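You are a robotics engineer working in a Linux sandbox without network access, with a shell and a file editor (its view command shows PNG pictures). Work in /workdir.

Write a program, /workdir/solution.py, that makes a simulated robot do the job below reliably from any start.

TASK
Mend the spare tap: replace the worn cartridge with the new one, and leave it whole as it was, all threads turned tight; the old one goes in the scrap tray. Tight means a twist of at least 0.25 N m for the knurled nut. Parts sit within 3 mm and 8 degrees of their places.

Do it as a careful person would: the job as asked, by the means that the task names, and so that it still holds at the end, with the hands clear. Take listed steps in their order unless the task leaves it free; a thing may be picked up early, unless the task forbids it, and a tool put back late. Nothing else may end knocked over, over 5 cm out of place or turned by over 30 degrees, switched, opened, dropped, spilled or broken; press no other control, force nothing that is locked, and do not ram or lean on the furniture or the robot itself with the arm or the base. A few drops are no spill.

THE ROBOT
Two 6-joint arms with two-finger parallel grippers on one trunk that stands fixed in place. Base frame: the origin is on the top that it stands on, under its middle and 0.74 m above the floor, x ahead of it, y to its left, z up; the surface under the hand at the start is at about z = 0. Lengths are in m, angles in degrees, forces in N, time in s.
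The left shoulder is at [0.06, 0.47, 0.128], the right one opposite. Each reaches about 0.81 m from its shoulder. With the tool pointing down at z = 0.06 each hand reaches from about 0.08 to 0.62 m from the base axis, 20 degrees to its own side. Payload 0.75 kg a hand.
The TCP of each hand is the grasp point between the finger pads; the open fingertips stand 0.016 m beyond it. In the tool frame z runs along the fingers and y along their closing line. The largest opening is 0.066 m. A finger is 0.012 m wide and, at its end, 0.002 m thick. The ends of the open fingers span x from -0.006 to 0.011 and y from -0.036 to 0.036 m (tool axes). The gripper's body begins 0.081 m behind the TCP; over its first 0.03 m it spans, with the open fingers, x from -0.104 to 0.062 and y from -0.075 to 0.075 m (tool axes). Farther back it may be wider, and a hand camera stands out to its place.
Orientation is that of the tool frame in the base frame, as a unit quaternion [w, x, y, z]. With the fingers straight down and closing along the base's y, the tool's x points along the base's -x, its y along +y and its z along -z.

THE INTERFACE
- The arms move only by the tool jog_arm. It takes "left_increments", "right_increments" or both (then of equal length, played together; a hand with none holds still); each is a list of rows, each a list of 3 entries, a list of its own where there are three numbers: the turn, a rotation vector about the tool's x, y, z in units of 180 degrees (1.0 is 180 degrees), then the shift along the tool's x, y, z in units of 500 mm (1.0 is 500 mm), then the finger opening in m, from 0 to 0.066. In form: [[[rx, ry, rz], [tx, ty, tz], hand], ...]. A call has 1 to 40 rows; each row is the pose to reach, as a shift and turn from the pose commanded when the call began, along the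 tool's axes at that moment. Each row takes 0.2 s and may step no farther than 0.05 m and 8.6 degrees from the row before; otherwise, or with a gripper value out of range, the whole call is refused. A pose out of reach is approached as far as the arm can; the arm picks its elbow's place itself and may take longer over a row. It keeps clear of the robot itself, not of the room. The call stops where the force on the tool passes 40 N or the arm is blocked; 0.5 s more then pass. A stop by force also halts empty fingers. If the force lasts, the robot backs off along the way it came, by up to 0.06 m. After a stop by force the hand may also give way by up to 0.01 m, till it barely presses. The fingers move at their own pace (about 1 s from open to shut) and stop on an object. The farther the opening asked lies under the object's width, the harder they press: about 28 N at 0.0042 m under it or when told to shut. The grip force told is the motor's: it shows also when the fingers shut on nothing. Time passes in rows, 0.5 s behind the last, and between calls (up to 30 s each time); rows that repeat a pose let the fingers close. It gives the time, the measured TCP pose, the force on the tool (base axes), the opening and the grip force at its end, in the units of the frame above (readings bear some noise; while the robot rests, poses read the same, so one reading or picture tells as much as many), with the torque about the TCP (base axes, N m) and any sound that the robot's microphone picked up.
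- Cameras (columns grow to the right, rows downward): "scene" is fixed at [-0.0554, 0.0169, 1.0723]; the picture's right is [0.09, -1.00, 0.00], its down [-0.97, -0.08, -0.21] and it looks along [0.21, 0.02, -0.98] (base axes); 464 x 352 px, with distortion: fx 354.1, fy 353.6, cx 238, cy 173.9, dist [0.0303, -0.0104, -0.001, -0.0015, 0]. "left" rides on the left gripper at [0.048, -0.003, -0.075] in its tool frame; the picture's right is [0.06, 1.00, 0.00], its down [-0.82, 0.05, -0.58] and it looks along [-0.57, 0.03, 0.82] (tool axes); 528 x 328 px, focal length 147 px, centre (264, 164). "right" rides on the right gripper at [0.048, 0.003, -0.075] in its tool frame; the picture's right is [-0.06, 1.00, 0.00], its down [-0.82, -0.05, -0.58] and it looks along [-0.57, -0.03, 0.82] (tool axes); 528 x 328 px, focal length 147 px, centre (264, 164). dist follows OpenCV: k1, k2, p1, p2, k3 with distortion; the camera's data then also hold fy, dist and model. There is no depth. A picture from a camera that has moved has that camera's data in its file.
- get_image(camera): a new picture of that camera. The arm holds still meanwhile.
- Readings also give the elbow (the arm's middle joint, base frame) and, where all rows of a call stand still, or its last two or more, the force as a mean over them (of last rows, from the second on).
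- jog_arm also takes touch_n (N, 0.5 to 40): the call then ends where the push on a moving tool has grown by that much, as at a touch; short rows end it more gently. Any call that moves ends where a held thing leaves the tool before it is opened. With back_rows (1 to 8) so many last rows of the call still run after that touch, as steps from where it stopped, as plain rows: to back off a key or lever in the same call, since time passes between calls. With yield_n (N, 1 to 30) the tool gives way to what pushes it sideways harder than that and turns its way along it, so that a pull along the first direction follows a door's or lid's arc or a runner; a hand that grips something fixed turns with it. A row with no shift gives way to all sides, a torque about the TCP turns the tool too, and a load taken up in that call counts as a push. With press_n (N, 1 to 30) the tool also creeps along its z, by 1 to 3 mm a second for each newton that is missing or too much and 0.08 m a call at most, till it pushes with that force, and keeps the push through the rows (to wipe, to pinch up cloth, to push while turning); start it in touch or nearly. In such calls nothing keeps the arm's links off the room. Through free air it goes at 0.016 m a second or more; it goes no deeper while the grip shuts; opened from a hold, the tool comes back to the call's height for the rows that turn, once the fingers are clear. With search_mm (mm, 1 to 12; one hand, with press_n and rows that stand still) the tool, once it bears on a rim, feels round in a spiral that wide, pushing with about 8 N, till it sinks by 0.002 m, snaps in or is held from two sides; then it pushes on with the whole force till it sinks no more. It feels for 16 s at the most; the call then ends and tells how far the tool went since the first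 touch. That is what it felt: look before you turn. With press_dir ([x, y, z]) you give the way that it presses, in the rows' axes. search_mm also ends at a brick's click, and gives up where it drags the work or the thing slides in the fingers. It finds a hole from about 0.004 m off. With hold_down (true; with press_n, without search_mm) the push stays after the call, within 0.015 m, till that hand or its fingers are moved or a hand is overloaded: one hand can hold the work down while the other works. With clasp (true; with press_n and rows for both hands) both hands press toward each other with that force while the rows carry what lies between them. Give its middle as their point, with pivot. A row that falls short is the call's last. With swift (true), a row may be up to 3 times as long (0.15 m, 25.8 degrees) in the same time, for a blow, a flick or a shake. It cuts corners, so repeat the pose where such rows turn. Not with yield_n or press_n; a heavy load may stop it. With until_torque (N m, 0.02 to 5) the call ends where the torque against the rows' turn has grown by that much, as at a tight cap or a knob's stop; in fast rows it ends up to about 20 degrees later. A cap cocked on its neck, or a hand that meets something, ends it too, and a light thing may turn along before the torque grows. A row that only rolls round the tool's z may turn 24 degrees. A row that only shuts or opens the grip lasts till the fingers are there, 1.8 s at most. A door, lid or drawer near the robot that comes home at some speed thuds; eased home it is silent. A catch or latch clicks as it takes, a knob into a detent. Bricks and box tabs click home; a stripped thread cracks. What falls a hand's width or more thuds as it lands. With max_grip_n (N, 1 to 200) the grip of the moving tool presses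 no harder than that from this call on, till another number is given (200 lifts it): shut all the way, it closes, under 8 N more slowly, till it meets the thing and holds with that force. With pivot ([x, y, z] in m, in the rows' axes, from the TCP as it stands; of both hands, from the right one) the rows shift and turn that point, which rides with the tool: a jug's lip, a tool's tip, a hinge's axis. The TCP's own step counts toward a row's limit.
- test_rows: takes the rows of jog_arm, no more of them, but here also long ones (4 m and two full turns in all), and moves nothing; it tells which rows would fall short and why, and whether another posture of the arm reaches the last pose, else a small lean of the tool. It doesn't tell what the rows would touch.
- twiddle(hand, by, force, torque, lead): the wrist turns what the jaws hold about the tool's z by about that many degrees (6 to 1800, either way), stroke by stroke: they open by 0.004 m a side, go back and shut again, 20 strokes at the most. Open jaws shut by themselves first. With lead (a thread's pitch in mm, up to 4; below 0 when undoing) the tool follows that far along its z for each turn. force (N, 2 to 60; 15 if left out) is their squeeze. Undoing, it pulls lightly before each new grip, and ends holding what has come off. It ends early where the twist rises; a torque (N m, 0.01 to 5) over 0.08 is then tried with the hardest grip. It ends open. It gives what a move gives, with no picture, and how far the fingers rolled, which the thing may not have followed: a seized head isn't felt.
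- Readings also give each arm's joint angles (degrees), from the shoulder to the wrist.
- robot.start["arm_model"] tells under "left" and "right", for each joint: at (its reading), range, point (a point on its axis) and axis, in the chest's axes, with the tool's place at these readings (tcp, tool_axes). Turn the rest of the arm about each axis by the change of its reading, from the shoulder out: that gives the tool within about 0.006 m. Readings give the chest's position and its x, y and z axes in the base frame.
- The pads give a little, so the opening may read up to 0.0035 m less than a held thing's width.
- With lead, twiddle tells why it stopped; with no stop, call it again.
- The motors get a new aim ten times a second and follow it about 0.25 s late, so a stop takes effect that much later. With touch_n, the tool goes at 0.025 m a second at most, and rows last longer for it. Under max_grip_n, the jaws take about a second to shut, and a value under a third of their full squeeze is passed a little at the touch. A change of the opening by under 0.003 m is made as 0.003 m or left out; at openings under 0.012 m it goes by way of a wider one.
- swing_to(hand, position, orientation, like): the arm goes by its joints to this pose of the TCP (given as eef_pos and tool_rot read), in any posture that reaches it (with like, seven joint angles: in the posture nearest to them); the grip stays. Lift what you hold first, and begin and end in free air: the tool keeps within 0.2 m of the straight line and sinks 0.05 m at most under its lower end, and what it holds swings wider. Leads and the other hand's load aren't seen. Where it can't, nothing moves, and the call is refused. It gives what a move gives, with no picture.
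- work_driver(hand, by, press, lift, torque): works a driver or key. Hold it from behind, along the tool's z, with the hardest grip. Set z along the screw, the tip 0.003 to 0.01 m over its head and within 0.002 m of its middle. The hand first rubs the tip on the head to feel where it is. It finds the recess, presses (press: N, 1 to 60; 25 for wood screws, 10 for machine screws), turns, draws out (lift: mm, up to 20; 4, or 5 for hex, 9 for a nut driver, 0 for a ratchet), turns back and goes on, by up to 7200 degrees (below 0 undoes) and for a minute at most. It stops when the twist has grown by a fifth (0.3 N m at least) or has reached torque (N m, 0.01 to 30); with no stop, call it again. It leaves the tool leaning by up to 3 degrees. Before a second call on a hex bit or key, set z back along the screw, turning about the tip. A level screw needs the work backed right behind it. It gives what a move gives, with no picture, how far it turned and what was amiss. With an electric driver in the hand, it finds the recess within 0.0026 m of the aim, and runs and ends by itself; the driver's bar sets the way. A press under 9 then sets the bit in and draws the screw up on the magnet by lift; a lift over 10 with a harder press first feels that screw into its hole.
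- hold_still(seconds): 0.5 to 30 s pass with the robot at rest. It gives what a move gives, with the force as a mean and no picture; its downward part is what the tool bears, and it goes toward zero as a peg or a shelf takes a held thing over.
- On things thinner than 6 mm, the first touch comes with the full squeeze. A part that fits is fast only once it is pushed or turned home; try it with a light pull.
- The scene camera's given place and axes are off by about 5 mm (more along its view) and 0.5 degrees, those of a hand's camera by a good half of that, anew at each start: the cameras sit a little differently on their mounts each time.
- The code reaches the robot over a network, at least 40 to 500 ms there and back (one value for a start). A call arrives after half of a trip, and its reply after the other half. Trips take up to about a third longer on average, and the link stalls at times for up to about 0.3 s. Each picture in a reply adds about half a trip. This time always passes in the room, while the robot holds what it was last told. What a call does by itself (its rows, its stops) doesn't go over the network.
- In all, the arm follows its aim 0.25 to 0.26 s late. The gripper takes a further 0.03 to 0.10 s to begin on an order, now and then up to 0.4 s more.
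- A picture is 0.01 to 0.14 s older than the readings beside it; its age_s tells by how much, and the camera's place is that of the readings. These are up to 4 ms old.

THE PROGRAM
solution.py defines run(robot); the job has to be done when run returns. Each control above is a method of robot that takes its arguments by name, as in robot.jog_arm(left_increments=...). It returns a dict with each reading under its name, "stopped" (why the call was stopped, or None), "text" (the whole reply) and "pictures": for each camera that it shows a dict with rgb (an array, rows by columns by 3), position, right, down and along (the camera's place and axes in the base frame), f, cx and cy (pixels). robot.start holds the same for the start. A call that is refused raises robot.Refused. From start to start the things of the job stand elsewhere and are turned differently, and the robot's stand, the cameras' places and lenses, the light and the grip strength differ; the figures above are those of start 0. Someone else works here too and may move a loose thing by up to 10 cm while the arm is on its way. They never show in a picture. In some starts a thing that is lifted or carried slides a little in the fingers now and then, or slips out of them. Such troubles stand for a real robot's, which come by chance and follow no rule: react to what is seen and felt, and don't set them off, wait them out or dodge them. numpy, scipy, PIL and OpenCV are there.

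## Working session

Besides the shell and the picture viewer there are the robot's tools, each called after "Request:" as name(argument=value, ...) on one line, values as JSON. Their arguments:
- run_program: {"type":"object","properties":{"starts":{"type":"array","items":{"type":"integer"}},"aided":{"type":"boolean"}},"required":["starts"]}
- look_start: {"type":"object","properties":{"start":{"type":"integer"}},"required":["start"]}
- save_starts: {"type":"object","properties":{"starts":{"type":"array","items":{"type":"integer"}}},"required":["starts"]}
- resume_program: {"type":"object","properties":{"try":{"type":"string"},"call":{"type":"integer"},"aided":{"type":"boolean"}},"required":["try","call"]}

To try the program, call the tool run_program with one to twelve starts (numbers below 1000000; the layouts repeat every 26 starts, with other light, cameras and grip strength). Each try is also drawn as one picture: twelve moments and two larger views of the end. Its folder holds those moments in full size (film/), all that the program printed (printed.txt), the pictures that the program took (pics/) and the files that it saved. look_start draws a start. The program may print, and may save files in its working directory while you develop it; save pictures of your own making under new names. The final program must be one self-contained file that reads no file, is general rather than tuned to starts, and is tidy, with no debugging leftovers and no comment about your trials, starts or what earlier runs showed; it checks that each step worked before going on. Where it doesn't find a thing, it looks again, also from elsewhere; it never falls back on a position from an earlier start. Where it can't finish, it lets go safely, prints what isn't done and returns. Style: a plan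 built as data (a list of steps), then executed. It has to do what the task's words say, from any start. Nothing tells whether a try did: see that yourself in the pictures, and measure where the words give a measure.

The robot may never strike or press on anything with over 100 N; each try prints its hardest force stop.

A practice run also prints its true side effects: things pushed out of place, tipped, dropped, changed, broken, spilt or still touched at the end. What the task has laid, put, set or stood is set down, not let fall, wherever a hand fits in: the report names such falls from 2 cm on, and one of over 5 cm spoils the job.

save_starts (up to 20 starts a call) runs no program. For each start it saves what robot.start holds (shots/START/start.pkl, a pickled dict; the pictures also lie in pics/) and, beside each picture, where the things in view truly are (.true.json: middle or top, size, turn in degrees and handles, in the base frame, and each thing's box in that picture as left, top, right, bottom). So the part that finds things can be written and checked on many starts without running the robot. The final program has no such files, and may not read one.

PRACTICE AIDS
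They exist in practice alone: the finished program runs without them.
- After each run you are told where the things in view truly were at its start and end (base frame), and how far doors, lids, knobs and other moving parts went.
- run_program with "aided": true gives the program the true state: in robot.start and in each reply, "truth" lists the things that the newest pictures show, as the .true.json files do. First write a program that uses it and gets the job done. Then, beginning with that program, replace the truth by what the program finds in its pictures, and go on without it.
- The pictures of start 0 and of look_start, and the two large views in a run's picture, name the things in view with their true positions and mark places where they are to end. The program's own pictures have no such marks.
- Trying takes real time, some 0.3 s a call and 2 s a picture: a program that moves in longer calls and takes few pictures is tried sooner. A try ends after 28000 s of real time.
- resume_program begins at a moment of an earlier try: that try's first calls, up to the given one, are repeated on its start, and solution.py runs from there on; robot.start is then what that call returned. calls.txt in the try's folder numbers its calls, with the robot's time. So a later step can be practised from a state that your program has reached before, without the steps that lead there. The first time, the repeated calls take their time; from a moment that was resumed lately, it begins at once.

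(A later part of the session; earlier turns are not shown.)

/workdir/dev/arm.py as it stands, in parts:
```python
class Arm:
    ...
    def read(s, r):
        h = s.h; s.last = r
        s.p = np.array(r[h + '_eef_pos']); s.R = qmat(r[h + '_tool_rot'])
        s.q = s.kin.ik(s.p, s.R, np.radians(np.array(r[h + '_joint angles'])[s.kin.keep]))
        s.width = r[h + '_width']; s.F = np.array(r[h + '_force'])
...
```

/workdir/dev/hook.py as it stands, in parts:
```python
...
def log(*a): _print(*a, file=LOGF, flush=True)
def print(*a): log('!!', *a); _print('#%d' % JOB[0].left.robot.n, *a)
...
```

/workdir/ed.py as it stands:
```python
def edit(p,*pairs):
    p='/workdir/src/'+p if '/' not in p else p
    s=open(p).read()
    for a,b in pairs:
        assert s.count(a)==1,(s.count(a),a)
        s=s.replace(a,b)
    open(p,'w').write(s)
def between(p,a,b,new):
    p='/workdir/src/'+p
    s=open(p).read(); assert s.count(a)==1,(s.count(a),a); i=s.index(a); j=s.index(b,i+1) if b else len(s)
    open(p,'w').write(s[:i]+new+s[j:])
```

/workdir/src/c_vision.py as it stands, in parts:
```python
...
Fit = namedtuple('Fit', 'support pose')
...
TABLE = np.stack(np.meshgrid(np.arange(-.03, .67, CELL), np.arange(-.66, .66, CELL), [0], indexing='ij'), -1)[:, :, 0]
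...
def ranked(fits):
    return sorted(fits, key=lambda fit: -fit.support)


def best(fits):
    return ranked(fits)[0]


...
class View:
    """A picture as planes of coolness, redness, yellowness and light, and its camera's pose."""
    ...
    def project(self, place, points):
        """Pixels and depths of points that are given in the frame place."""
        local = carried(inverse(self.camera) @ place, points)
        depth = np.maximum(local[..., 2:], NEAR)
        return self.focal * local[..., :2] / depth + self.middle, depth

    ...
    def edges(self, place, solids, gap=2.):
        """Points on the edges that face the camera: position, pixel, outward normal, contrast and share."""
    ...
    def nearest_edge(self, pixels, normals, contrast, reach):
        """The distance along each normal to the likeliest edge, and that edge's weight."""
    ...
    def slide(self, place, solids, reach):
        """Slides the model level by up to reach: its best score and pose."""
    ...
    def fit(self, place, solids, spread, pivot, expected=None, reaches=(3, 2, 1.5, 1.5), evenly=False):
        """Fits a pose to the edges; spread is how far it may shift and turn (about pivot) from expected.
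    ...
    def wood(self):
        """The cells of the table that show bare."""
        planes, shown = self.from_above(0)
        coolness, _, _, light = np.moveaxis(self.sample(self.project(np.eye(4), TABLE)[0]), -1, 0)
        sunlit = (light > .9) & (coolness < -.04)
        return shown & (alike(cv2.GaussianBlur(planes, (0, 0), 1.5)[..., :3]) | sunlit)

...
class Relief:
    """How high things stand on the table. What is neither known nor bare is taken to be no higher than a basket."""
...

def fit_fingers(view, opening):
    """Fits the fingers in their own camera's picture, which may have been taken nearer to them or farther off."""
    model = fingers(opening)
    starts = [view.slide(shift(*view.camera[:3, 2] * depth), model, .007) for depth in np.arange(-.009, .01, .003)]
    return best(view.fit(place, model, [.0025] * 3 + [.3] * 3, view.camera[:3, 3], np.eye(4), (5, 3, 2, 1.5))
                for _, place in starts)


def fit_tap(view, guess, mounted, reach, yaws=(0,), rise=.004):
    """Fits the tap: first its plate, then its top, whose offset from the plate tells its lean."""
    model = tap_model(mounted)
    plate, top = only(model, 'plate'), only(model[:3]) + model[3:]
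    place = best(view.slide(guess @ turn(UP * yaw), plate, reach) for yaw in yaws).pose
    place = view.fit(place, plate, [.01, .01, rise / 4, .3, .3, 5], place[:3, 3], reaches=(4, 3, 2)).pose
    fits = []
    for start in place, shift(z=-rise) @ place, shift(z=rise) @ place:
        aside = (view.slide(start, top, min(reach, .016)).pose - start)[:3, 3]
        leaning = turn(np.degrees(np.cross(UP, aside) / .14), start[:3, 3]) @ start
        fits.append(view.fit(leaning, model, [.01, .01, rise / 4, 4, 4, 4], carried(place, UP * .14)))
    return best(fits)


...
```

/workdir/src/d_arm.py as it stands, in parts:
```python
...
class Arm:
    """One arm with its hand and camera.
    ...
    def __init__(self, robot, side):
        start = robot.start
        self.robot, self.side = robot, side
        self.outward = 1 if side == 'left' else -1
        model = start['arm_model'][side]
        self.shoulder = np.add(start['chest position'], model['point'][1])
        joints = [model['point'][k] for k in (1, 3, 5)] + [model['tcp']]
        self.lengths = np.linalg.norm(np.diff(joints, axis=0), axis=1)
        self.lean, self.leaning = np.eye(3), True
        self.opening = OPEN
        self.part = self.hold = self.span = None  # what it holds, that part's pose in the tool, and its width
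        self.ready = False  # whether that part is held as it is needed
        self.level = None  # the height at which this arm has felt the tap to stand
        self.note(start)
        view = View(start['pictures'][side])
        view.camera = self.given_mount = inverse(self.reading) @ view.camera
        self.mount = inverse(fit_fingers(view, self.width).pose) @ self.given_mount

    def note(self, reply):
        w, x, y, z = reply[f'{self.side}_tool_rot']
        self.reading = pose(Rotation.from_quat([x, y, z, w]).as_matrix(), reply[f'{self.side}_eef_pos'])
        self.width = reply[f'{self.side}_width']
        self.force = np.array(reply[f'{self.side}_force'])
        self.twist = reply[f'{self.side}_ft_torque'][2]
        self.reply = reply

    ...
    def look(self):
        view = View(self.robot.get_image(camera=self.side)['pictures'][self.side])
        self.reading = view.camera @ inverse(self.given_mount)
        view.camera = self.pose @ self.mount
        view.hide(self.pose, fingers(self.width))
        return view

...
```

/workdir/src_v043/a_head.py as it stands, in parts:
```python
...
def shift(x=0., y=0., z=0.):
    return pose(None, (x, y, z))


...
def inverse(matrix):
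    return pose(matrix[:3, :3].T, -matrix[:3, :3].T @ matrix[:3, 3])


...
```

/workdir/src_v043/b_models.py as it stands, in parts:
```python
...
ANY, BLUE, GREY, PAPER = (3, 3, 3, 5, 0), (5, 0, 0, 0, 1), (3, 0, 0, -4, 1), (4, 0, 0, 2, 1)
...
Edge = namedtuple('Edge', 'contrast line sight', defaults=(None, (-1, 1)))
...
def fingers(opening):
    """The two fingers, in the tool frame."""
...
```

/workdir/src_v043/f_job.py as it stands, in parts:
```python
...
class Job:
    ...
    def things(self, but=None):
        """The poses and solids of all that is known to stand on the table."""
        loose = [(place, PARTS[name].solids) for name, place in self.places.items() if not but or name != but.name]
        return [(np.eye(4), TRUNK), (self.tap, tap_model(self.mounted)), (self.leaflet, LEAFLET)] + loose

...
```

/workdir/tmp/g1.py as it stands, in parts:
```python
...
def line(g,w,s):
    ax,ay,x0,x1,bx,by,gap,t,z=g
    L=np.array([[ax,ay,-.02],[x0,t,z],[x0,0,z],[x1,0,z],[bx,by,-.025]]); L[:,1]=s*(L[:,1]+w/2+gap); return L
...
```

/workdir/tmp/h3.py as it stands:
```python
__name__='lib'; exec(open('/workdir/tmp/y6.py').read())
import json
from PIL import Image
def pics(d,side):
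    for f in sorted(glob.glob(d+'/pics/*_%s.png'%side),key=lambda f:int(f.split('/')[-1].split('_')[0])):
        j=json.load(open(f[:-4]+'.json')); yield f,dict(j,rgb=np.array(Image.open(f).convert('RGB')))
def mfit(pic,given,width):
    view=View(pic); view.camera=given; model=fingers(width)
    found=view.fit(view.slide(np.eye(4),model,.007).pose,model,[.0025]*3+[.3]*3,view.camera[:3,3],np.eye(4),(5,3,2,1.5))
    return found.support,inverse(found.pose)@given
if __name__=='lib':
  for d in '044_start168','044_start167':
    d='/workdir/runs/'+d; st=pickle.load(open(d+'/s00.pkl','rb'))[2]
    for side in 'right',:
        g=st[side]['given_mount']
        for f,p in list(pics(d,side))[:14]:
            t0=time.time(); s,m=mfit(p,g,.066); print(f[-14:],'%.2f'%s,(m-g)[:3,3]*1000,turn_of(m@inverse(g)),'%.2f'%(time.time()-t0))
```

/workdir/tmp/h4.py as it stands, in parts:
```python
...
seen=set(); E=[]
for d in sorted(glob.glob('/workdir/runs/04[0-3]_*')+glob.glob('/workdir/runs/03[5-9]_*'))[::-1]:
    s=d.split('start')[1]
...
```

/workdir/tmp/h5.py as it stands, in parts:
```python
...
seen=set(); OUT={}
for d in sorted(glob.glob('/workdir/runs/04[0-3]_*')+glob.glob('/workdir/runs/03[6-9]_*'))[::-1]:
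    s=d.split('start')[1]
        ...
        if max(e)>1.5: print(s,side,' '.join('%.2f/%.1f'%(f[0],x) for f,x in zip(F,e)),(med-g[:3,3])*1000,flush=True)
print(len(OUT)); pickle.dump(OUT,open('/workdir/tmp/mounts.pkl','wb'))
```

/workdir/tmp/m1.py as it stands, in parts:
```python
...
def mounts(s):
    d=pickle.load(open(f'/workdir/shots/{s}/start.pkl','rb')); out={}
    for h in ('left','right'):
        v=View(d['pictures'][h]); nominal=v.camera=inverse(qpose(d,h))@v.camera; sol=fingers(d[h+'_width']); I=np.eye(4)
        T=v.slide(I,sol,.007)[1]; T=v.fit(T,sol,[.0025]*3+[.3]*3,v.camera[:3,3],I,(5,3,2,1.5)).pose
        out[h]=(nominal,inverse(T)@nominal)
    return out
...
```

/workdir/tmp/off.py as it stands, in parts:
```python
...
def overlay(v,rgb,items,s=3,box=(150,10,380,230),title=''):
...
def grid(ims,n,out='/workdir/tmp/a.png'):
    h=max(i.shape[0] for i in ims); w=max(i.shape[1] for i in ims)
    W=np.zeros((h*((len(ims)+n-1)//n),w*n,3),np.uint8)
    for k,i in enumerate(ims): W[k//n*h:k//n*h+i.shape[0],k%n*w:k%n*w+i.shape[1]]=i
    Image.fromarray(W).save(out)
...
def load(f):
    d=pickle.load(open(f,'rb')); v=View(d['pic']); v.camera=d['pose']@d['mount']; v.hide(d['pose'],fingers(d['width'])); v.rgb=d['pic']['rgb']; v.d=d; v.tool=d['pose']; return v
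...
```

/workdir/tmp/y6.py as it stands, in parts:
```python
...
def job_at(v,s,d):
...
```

```bash
cd /workdir && export OMP_NUM_THREADS=1 OPENBLAS_NUM_THREADS=1 && cat > tmp/h6.py <<'E'
src=open('/workdir/tmp/h3.py').read().split("if __name__=='lib'")[0]; exec(src)
G={h:pickle.load(open('/workdir/runs/044_start168/s00.pkl','rb'))[2][h]['given_mount'] for h in ('left','right')}
ims=[]
for d,side in ('044_start168','right'),('039_start122','right'),('044_start167','right'):
    p=next(pics('/workdir/runs/'+d,side))[1]; g=G[side]; view=View(p); view.camera=g; model=fingers(.066)
    starts=[view.slide(shift(*view.camera[:3,2]*depth),model,.007) for depth in np.arange(-.009,.01,.003)]
    F=ranked(view.fit(place,model,[.0025]*3+[.3]*3,view.camera[:3,3],np.eye(4),(5,3,2,1.5)) for _,place in starts)
    D=[]
    for f in F:
        if all(np.linalg.norm((f.pose-o.pose)[:3,3])>.002 for o in D): D.append(f)
    for f in D[:2]: ims.append(overlay(view,p['rgb'],[(f.pose,model)],3,(130,115,410,260),'%s %.2f %s'%(d,f.support,((inverse(f.pose)@g-g)[:3,3]*1000).round(1))))
grid(ims,2)
E
python3 tmp/h6.py; grep -n "^GREY\|GREY\b" src/a_head.py src/b_models.py | head; grep -n "def nearest_edge" -A22 src/c_vision.py
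```

```text
src/b_models.py:6:ANY, BLUE, GREY, PAPER = (3, 3, 3, 5, 0), (5, 0, 0, 0, 1), (3, 0, 0, -4, 1), (4, 0, 0, 2, 1)
src/b_models.py:57:    return [Solid('finger', np.vstack([edge, root]) * [1, side, 1], [Edge(GREY, edge * [1, side, 1])])
143:    def nearest_edge(self, pixels, normals, contrast, reach):
144-        """The distance along each normal to the likeliest edge, and that edge's weight."""
145-        steps = np.arange(-reach - .5, reach + .51, .25)
146-        values = self.strength(pixels[:, None] + normals[:, None] * steps[:, None], normals[:, None], contrast[:, None])
147-        middle = values[:, 2:-2]
148-        peaks = (middle >= values[:, 1:-3]) & (middle > values[:, 3:-1]) & (middle > 0)
149-        best = np.argmax(peaks * middle * np.exp(-.5 * (steps[2:-2] / reach) ** 2), 1)
150-        rows = np.arange(len(best))
151-        before, top, behind = (values[rows, best + k] for k in (0, 2, 4))
152-        finer = np.clip(.25 * (before - behind) / np.minimum(before - 2 * top + behind, -1e-6), -.3, .3)
153-        return steps[best + 2] + finer, peaks[rows, best] * np.clip(top / .4, 0, 1) ** 2
154-
155-    def slide(self, place, solids, reach):
156-        """Slides the model level by up to reach: its best score and pose."""
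157-        points, pixels, normals, contrast, _ = self.edges(place, solids, 3.)
158-        inside = np.flatnonzero(self.inside(pixels))
159-        if len(inside) < 12:
160-            return Fit(0., place)
161-        few = inside[::1 + len(inside) // 120]
162-        points, normals, contrast = carried(place, points[few]), normals[few], contrast[few]
163-        stride = max(self.project(np.eye(4), points)[1].mean() / self.focal, reach / 60, .0003)
164-        span = np.arange(-round(reach / stride), round(reach / stride) + 1) * stride
165-        moves = np.stack(np.meshgrid(span, span, [0]), -1).reshape(-1, 1, 3)
```

View /workdir/tmp/a.png

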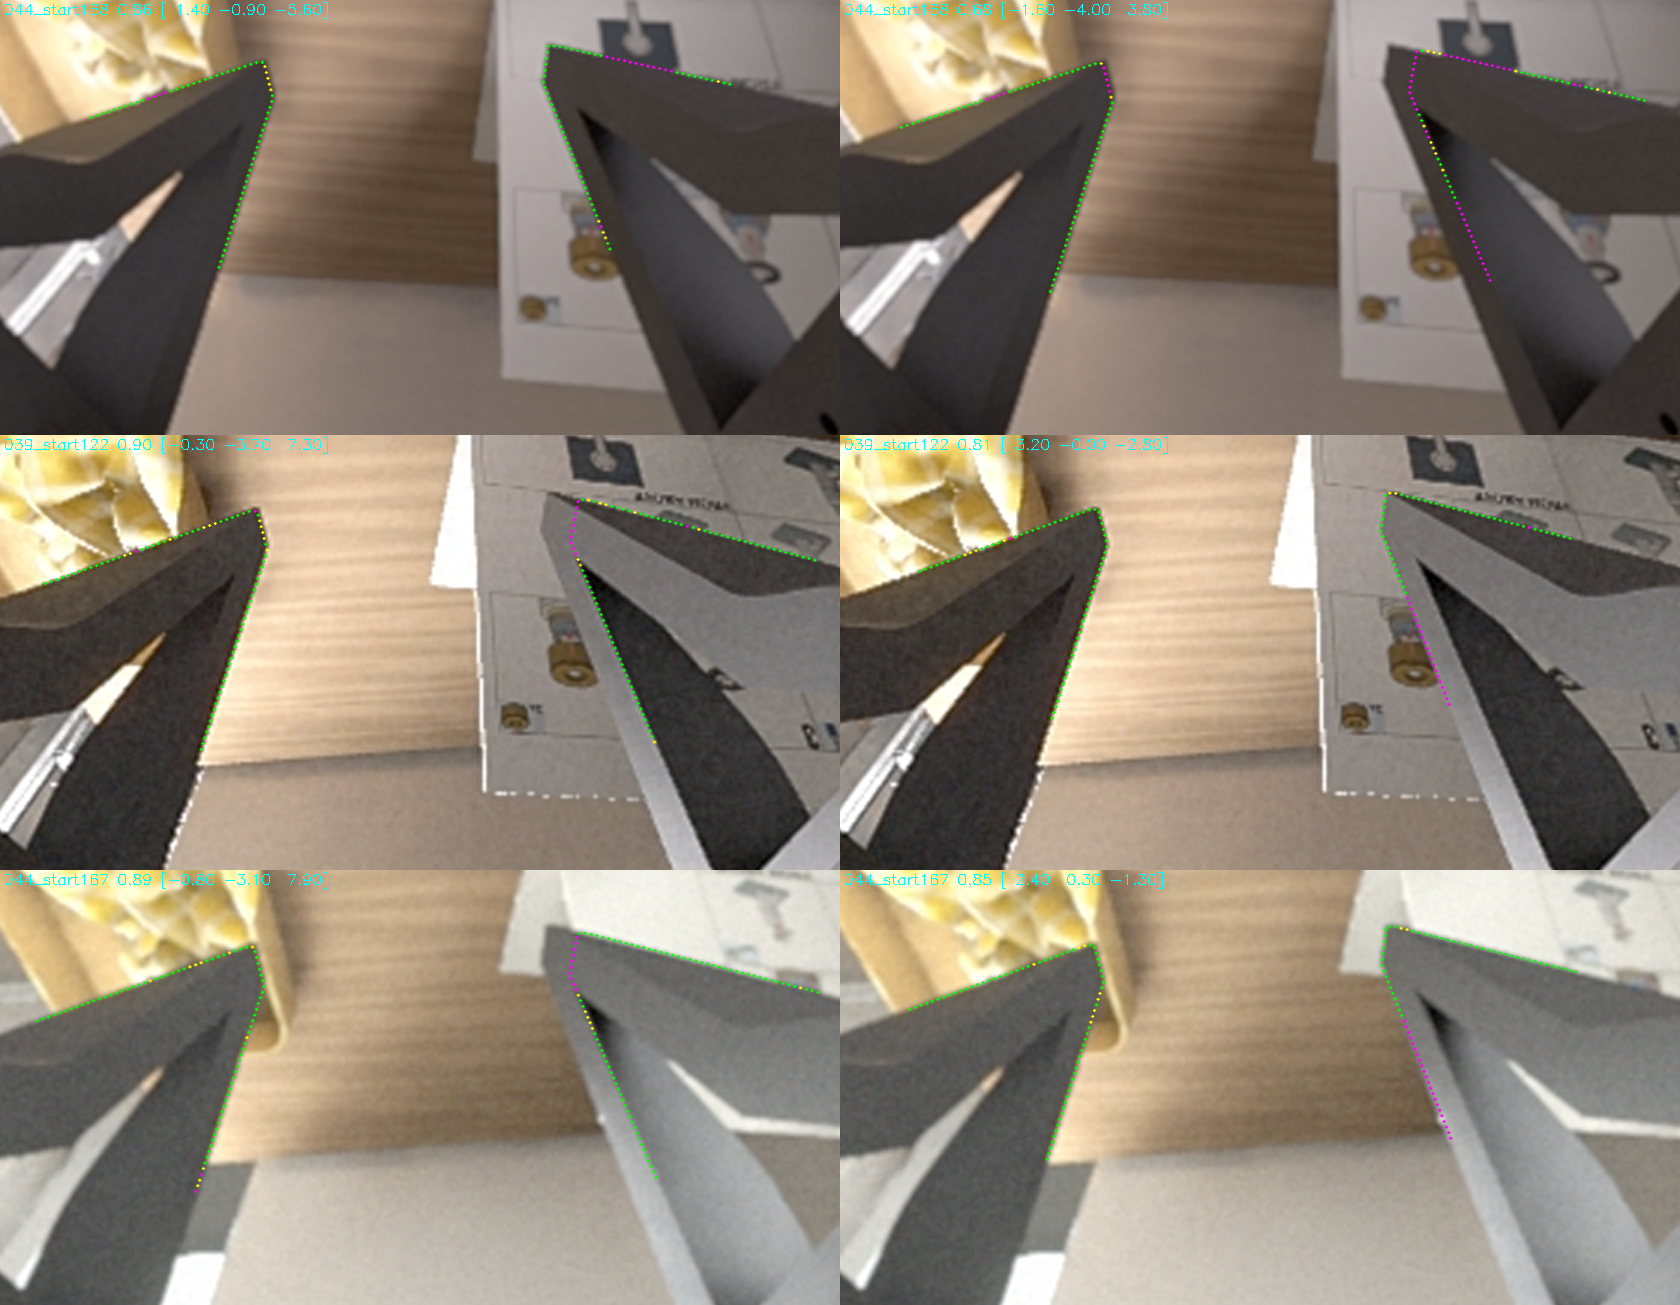

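```bash
cd /workdir && export OMP_NUM_THREADS=1 OPENBLAS_NUM_THREADS=1 && sed -n 166,213p src/c_vision.py; cat > tmp/h7.py <<'E'
src=open('/workdir/tmp/h3.py').read().split("if __name__=='lib'")[0]; exec(src)
G={h:pickle.load(open('/workdir/runs/044_start168/s00.pkl','rb'))[2][h]['given_mount'] for h in ('left','right')}
model=fingers(.066)
def cands(pic,g):
    view=View(pic); view.camera=g
    starts=[view.slide(shift(*view.camera[:3,2]*depth),model,.007) for depth in np.arange(-.009,.01,.003)]
    F=ranked(view.fit(place,model,[.0025]*3+[.3]*3,view.camera[:3,3],np.eye(4),(5,3,2,1.5)) for _,place in starts)
    D=[]
    for f in F:
        if all(np.linalg.norm((f.pose-o.pose)[:3,3])>.002 for o in D): D.append(f)
    out=[]
    for f in D:
        t=[]
        for s in model:
            tip=[s._replace(edges=[Edge(ANY,s.edges[0].line[2:4])])]
            P,px,nr,ct,_=view.edges(f.pose,tip,1.)
            ms,ws=view.nearest_edge(px,nr,ct,1.5); t.append(np.mean(ws*(abs(ms)<1)))
        out.append((f.support,*t,*((inverse(f.pose)@g-g)[:3,3]*1000)))
    return np.array(out)
seen=set(); OUT={}
for d in sorted(glob.glob('/workdir/runs/04[0-3]_*')+glob.glob('/workdir/runs/03[5-9]_*'))[::-1]:
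    s=d.split('start')[1]
    if s in seen: continue
    seen.add(s)
    for side,g in G.items():
        it=pics(d,side); P=[next(it,None) for _ in range(3)]; P=[p for p in P if p]
        if len(P)<3 or '000_' not in P[0][0]: continue
        OUT[s,side]=[cands(p,g) for _,p in P]
pickle.dump(OUT,open('/workdir/tmp/mounts.pkl','wb'))
for k in [('168','right'),('122','right'),('167','right'),('135','left'),('101','right'),('134','left')]:
    print(k)
    for c in OUT[k]: print(c[:2])
E
time timeout 200 python3 tmp/h7.py
```

```text
        pixels = self.project(np.eye(4), points + moves)[0]
        values = np.clip(self.strength(pixels, normals, contrast) / .6, -.3, 1)
        scores = np.where(self.visible(pixels, self.hidden), values, UNSEEN).mean(1)
        return Fit(scores.max(), shift(*moves[np.argmax(scores), 0]) @ place)

    def fit(self, place, solids, spread, pivot, expected=None, reaches=(3, 2, 1.5, 1.5), evenly=False):
        """Fits a pose to the edges; spread is how far it may shift and turn (about pivot) from expected.

        Its support is the share that shows of the edges in sight; or, evenly, of each edge whether hidden or not.
        """
        def moved(change):
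            return shift(*change[:3]) @ turn(change[3:], pivot) @ expected

        expected = place if expected is None else expected
        spread = np.asarray(spread, float)
        offset = place @ inverse(expected)
        change = np.r_[carried(offset, pivot) - pivot, turn_of(offset)]
        for reach in reaches:
            points, pixels, normals, contrast, shares = self.edges(moved(change), solids)
            shown = self.visible(pixels, self.hidden)
            if shown.sum() < 12:
                return Fit(0., expected)
            points, pixels, normals, contrast = points[shown], pixels[shown], normals[shown], contrast[shown]
            misses, weights = self.nearest_edge(pixels, normals, contrast, reach)
            slopes = np.column_stack([((self.project(moved(change + nudge), points)[0] - pixels) * normals).sum(1)
                                      for nudge in np.diag(spread) / 1000]) * 1000
            step = np.zeros(6)
            for softness in (1., .6, .4, .3, .3):
                trust = weights / (1 + ((misses - slopes @ step) / (reach * softness)) ** 2)
                step = np.linalg.solve(slopes.T @ (slopes * trust[:, None]) + np.eye(6),
                                       slopes.T @ (trust * misses) - change / spread)
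            change = change + step * spread
        agreeing = np.full(len(shown), UNSEEN)
        agreeing[shown] = np.sqrt(weights) * (abs(misses - slopes @ step) < .8)
        return Fit(np.average(agreeing, weights=shares if evenly else shown), moved(change))

    def tints(self, points):
        """The colours that show at those of the points which are in sight."""
        pixels = self.project(np.eye(4), points)[0]
        return self.sample(pixels)[self.visible(pixels, self.hidden), :3]

    def from_above(self, height):
        """The picture laid on a level plane over the table, each plane less the wood's; and where it shows."""
        pixels, depth = self.project(shift(z=height), TABLE)
        shown = self.visible(pixels, self.hidden) & (depth[..., 0] > .02)
        planes = self.sample(pixels)
        warm = shown & (planes[..., 0] < -.1) & (planes[..., 1] < .25)
        return (planes - np.median(planes[warm], 0), shown) if warm.any() else (planes, warm)
('168', 'right')
[[ 0.86  0.00  0.00  1.38 -0.88 -5.59]
 [ 0.68  0.00  0.00 -1.60 -3.98  3.83]]
[[ 0.94  0.00  0.00  1.61 -0.91 -5.95]
 [ 0.77  0.00  0.00 -1.67 -4.18  3.90]]
[[ 0.91  0.00  0.00  1.42 -0.97 -6.14]
 [ 0.75  0.00  0.00 -1.60 -3.99  3.16]]
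('122', 'right')
[[ 0.90  0.00  0.00 -0.27 -3.67  7.27]
 [ 0.81  0.00  0.00  3.16 -0.01 -2.78]]
[[ 0.85  0.00  0.00 -0.13 -3.49  6.85]
 [ 0.81  0.00  0.00  3.12  0.08 -3.14]]
[[ 0.91  0.00  0.00 -0.22 -3.62  7.02]
 [ 0.85  0.00  0.00  3.15  0.07 -2.95]]
('167', 'right')
[[ 0.89  0.00  0.00 -0.84 -3.11  7.94]
 [ 0.85  0.00  0.00  2.38  0.34 -1.31]]
[[ 1.00  0.00  0.00  2.42  0.12 -1.54]
 [ 0.84  0.00  0.00 -0.61 -3.16  7.57]]
[[ 0.97  0.00  0.00  2.39  0.19 -1.73]
 [ 0.84  0.00  0.00 -0.65 -3.03  7.37]]
('135', 'left')
[[ 0.73  0.00  0.00 -4.32  1.78  6.94]
 [ 0.71  0.00  0.00 -0.90  5.00 -2.72]]
[[ 0.71  0.00  0.00 -0.83  4.79 -2.21]
 [ 0.70  0.00  0.00 -4.19  2.13  6.59]]
[[ 0.73  0.00  0.00 -0.95  4.93 -2.56]
 [ 0.66  0.00  0.00 -4.03  2.08  6.46]]
('101', 'right')
[[ 0.86  0.00  0.00 -2.85 -5.93  8.93]
 [ 0.71  0.00  0.00  0.68 -2.18 -1.86]]
[[ 0.82  0.00  0.00 -2.89 -5.81  8.83]
 [ 0.76  0.00  0.00  0.75 -2.15 -1.91]]
[[ 0.74  0.00  0.00  0.82 -2.28 -1.85]
 [ 0.69  0.00  0.00 -3.11 -4.89  6.81]]
('134', 'left')
[[ 0.85  0.00  0.00 -4.40 -3.12  9.82]
 [ 0.70  0.00  0.00 -0.33  0.51 -1.80]]
[[ 0.80  0.00  0.00 -4.46 -3.06  9.65]
 [ 0.79  0.00  0.00 -0.62  0.31 -1.50]]
[[ 0.99  0.00  0.00 -0.59  0.24 -1.31]
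 [ 0.91  0.00  0.00 -4.35 -3.13  9.66]]
real	0m49.708s
user	0m48.196s
sys	0m1.480s
```

```bash
cd /workdir && export OMP_NUM_THREADS=1 OPENBLAS_NUM_THREADS=1 && sed -n 116,142p src/c_vision.py; python3 - <<'E'
s=open('tmp/h7.py').read()
a=s.index("        for s in model:"); b=s.index("        out.append")
s=s[:a]+"""        P,px,nr,ct,_=view.edges(f.pose,model,1.)
        ms,ws=view.nearest_edge(px,nr,np.tile(ANY,(len(px),1)),1.5)
        t=[np.mean((np.sqrt(ws)*(abs(ms)<1))[(P[:,2]>.0159)&(P[:,1]*side>0)&(P[:,0]<.0075)]) for side in (-1,1)]
"""+s[b:]
open('tmp/h7.py','w').write(s)
E
time timeout 200 python3 tmp/h7.py
```

```text
                if line is None:
                    hull = cv2.convexHull(self.project(place, solid.corners)[0].astype(np.float32), returnPoints=False)
                    line = solid.corners[np.r_[hull[:, 0], hull[0]]]
                start, depth = self.project(place, line)
                run = np.diff(start, axis=0)
                length = np.linalg.norm(run, axis=1) + 1e-9
                passed = np.r_[0, np.cumsum(length)]
                along = np.arange(gap / 2, min(passed[-1], 4000), gap)
                side = np.searchsorted(passed, along) - 1
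                share = ((along - passed[side]) / length[side])[:, None]
                pixels = start[side] + run[side] * share
                share = share * depth[side] / (share * depth[side] + (1 - share) * depth[side + 1])
                points = line[side] * (1 - share) + line[side + 1] * share
                sense = np.sign(cv2.contourArea(start.astype(np.float32), oriented=True))
                normals = run[side][:, ::-1] * [sense, -sense] / length[side, None]
                shown = self.visible(pixels, hidden) | ~self.inside(pixels)
                count = shown.sum()
                found.append((points[shown], pixels[shown], normals[shown], np.tile(contrast, (count, 1)),
                              np.full(count, 1 / max(count, 8))))
            self.hide(place, [solid], hidden)
        return [np.concatenate(column) for column in zip(*found)]

    def strength(self, pixels, normals, contrast):
        """How much the picture looks like the wanted edge at these pixels."""
        step = (self.sample(pixels - .8 * normals) - self.sample(pixels + .8 * normals)) * contrast[..., :4]
        return np.where(contrast[..., 4], step.sum(-1), np.linalg.norm(step, axis=-1))

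('168', 'right')
[[ 0.86  0.92  1.00  1.38 -0.88 -5.59]
 [ 0.68  0.15  0.09 -1.60 -3.98  3.83]]
[[ 0.94  1.00  0.87  1.61 -0.91 -5.95]
 [ 0.77  1.00  0.06 -1.67 -4.18  3.90]]
[[ 0.91  1.00  0.99  1.42 -0.97 -6.14]
 [ 0.75  0.38  0.05 -1.60 -3.99  3.16]]
('122', 'right')
[[ 0.90  1.00  0.16 -0.27 -3.67  7.27]
 [ 0.81  1.00  1.00  3.16 -0.01 -2.78]]
[[ 0.85  1.00  0.11 -0.13 -3.49  6.85]
 [ 0.81  1.00  0.89  3.12  0.08 -3.14]]
[[ 0.91  1.00  0.17 -0.22 -3.62  7.02]
 [ 0.85  1.00  1.00  3.15  0.07 -2.95]]
('167', 'right')
[[ 0.89  1.00  0.13 -0.84 -3.11  7.94]
 [ 0.85  1.00  1.00  2.38  0.34 -1.31]]
[[ 1.00  1.00  1.00  2.42  0.12 -1.54]
 [ 0.84  1.00  0.22 -0.61 -3.16  7.57]]
[[ 0.97  1.00  1.00  2.39  0.19 -1.73]
 [ 0.84  1.00  0.13 -0.65 -3.03  7.37]]
('135', 'left')
[[ 0.73  0.93  0.18 -4.32  1.78  6.94]
 [ 0.71  1.00  1.00 -0.90  5.00 -2.72]]
[[ 0.71  1.00  1.00 -0.83  4.79 -2.21]
 [ 0.70  1.00  0.10 -4.19  2.13  6.59]]
[[ 0.73  1.00  0.96 -0.95  4.93 -2.56]
 [ 0.66  1.00  0.07 -4.03  2.08  6.46]]
('101', 'right')
[[ 0.86  1.00  0.15 -2.85 -5.93  8.93]
 [ 0.71  1.00  0.38  0.68 -2.18 -1.86]]
[[ 0.82  1.00  0.08 -2.89 -5.81  8.83]
 [ 0.76  1.00  0.77  0.75 -2.15 -1.91]]
[[ 0.74  1.00  1.00  0.82 -2.28 -1.85]
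 [ 0.69  1.00  0.14 -3.11 -4.89  6.81]]
('134', 'left')
[[ 0.85  1.00  0.12 -4.40 -3.12  9.82]
 [ 0.70  1.00  1.00 -0.33  0.51 -1.80]]
[[ 0.80  1.00  0.12 -4.46 -3.06  9.65]
 [ 0.79  1.00  1.00 -0.62  0.31 -1.50]]
[[ 0.99  1.00  1.00 -0.59  0.24 -1.31]
 [ 0.91  1.00  0.14 -4.35 -3.13  9.66]]
real	0m51.105s
user	0m49.642s
sys	0m1.414s
```

```bash
cd /workdir && python3 - <<'E'
import pickle,numpy as np
np.set_printoptions(precision=2,suppress=True)
O=pickle.load(open('tmp/mounts.pkl','rb'))
M=[]
for k,C in O.items():
    S=[c[:,0]+c[:,1:3].mean(1) for c in C]; B=np.array([c[np.argmax(s)] for c,s in zip(C,S)])
    m=[np.sort(s)[-1]-np.sort(s)[-2] if len(s)>1 else 1 for s in S]; M.append(m[0])
    if np.ptp(B[:,3:],axis=0).max()>1.5 or min(m)<.15: print(k,np.round(m,2)); print(B)
print(len(O),np.sort(M)[:8]); A=np.array([C[0][np.argmax(C[0][:,0]+C[0][:,1:3].mean(1))][3:] for C in O.values()]); print(A.mean(0),A.std(0),A.min(0),A.max(0))
E
```

```text
('137', 'left') [0.03 0.67 1.  ]
[[ 0.55  1.    0.56 -3.91  4.67 -2.59]
 [ 0.98  1.    1.   -5.79  3.26  2.91]
 [ 0.99  1.    0.98 -5.72  3.49  2.45]]
('101', 'right') [0.04 0.28 0.48]
[[ 0.86  1.    0.15 -2.85 -5.93  8.93]
 [ 0.76  1.    0.77  0.75 -2.15 -1.91]
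 [ 0.74  1.    1.    0.82 -2.28 -1.85]]
158 [0.03 0.04 0.29 0.29 0.31 0.33 0.33 0.37]
[-0.65  0.13 -0.04] [2.22 1.73 3.22] [-6.14 -5.93 -6.43] [5.7  5.   8.93]
```

```bash
cd /workdir && export OMP_NUM_THREADS=1 OPENBLAS_NUM_THREADS=1 && cat > tmp/e1.py <<'E'
from ed import *
between('c_vision.py','def fit_fingers','def fit_tap(view,','''def fit_fingers(view, opening):
    """Fits the fingers in their own camera's picture. Their hollows' rims are like their edges, so the tips count."""
    def fitted(depth):
        start = view.slide(shift(*view.camera[:3, 2] * depth), model, .007).pose
        support, place = view.fit(start, model, [.0025] * 3 + [.3] * 3, view.camera[:3, 3], np.eye(4), (5, 3, 2, 1.5))
        points, pixels, normals, contrast, _ = view.edges(place, model, 1.)
        misses, weights = view.nearest_edge(pixels, normals, np.broadcast_to(ANY, contrast.shape), 1.5)
        tips = points[:, 2] > points[:, 2].max() - .0001
        return Fit(support + np.mean((np.sqrt(weights) * (abs(misses) < 1))[tips]), place)

    model = fingers(opening)
    return best(fitted(depth) for depth in np.arange(-.009, .01, .003))


''')
edit('d_arm.py',
("""        view.camera = self.given_mount = inverse(self.reading) @ view.camera
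        self.mount = inverse(fit_fingers(view, self.width).pose) @ self.given_mount
""","""        self.given_mount = inverse(self.reading) @ view.camera
        self.mounts = []  # the camera's place in the tool, by each of its first pictures
        self.find_mount(view)

    def find_mount(self, view):
        view.camera = self.given_mount
        support, place = fit_fingers(view, self.width)
        self.mounts.append(Fit(support, inverse(place) @ self.given_mount))
        self.mount = best(self.mounts).pose
"""),
("""        view.camera = self.pose @ self.mount
""","""        if len(self.mounts) < 6:
            self.find_mount(view)
        view.camera = self.pose @ self.mount
"""))
E
python3 -c "exec(open('tmp/e1.py').read())"; sed -n 20,62p src/d_arm.py; grep -n "^def best\|^def ranked" -A3 src/*.py; cat > tmp/h8.py <<'E'
src=open('/workdir/tmp/h3.py').read().split("if __name__=='lib'")[0]; exec(src)
O=pickle.load(open('/workdir/tmp/mounts.pkl','rb'))
G={h:pickle.load(open('/workdir/runs/044_start168/s00.pkl','rb'))[2][h]['given_mount'] for h in ('left','right')}
seen=set(); E=[]
for d in sorted(glob.glob('/workdir/runs/04[0-3]_*')+glob.glob('/workdir/runs/03[7-9]_*')+glob.glob('/workdir/runs/036_start101'))[::-1]:
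    s=d.split('start')[1]
    if s in seen or (int(s)%4 and s not in '168 122 167 135 101 134 137 117 153'): continue
    seen.add(s)
    for side,g in G.items():
        a=Arm.__new__(Arm); a.mounts=[]; a.given_mount=g; a.width=.066; it=pics(d,side)
        for k in range(4 if s=='101' else 6): a.find_mount(View(next(it)[1]))
        C=np.vstack(O[s,side]); ref=C[np.argmax(C[:,0]+C[:,1:3].mean(1))][3:]; e=np.linalg.norm((a.mount-g)[:3,3]*1000-ref); E.append(e)
        if e>1: print(s,side,e,[round(m.support,2) for m in a.mounts],ref,(a.mount-g)[:3,3]*1000)
print(len(E),max(E))
v=load(sorted(glob.glob('/workdir/runs/044_start167/v*.pkl'))[-1]); job=job_at(v,167,'/workdir/runs/044_start167/')
relief=Relief(job.things(),job.bare)
im=np.zeros((*job.bare.shape,3),np.uint8); im[job.bare]=(90,70,40); im[relief.room>.015]=(0,160,0)
def cell(x,y): return tuple(int(c) for c in np.unravel_index(np.argmin(np.linalg.norm(TABLE[...,:2]-[x,y],axis=-1)),job.bare.shape)[::-1])
ims=[]
for n in [int(x) for x in re.findall(r'#(\d+) look',open('/workdir/runs/044_start167/log.txt').read().split('look for room')[1].split('== step')[0])]:
    w=load('/workdir/runs/044_start167/v%03d.pkl'%n); px=w.project(np.eye(4),TABLE)[0].astype(np.float32)
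    top=cv2.remap(w.rgb,px[...,0],px[...,1],cv2.INTER_LINEAR); wd=w.wood(); t2=top.copy(); t2[wd]=(t2[wd]*.5+[0,120,0]).astype(np.uint8); ims+=[top,t2]
ims=[cv2.resize(i[::-1,::-1],None,fx=1.8,fy=1.8) for i in ims+[im]]; grid(ims,2); print(TABLE[0,0],TABLE[-1,-1])
E
time python3 tmp/h8.py; grep -n "def alike" -A5 src/*.py
```

```text
        start = robot.start
        self.robot, self.side = robot, side
        self.outward = 1 if side == 'left' else -1
        model = start['arm_model'][side]
        self.shoulder = np.add(start['chest position'], model['point'][1])
        joints = [model['point'][k] for k in (1, 3, 5)] + [model['tcp']]
        self.lengths = np.linalg.norm(np.diff(joints, axis=0), axis=1)
        self.lean, self.leaning = np.eye(3), True
        self.opening = OPEN
        self.part = self.hold = self.span = None  # what it holds, that part's pose in the tool, and its width
        self.ready = False  # whether that part is held as it is needed
        self.level = None  # the height at which this arm has felt the tap to stand
        self.note(start)
        view = View(start['pictures'][side])
        self.given_mount = inverse(self.reading) @ view.camera
        self.mounts = []  # the camera's place in the tool, by each of its first pictures
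        self.find_mount(view)

    def find_mount(self, view):
        view.camera = self.given_mount
        support, place = fit_fingers(view, self.width)
        self.mounts.append(Fit(support, inverse(place) @ self.given_mount))
        self.mount = best(self.mounts).pose

    def note(self, reply):
        w, x, y, z = reply[f'{self.side}_tool_rot']
        self.reading = pose(Rotation.from_quat([x, y, z, w]).as_matrix(), reply[f'{self.side}_eef_pos'])
        self.width = reply[f'{self.side}_width']
        self.force = np.array(reply[f'{self.side}_force'])
        self.twist = reply[f'{self.side}_ft_torque'][2]
        self.reply = reply

    @property
    def pose(self):
        return pose(self.lean @ self.reading[:3, :3], self.reading[:3, 3])

    @property
    def height(self):
        return self.reading[2, 3]

    def look(self):
        view = View(self.robot.get_image(camera=self.side)['pictures'][self.side])
        self.reading = view.camera @ inverse(self.given_mount)
src/c_vision.py:15:def ranked(fits):
src/c_vision.py-16-    return sorted(fits, key=lambda fit: -fit.support)
src/c_vision.py-17-
src/c_vision.py-18-
src/c_vision.py:19:def best(fits):
src/c_vision.py-20-    return ranked(fits)[0]
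src/c_vision.py-21-
src/c_vision.py-22-
48 0.45594126312252464
[-0.03 -0.66  0.00] [ 0.67  0.66  0.00]
src/c_vision.py:23:def alike(difference):
src/c_vision.py-24-    """Whether two colours differ by no more than grain and shade do."""
src/c_vision.py-25-    return ((difference > [-.13, -.07, -.047]) & (difference < [.12, .09, .06])).all(-1)
src/c_vision.py-26-
src/c_vision.py-27-
src/c_vision.py-28-def cells_of(points):
real	0m40.306s
user	0m37.591s
sys	0m1.111s
```

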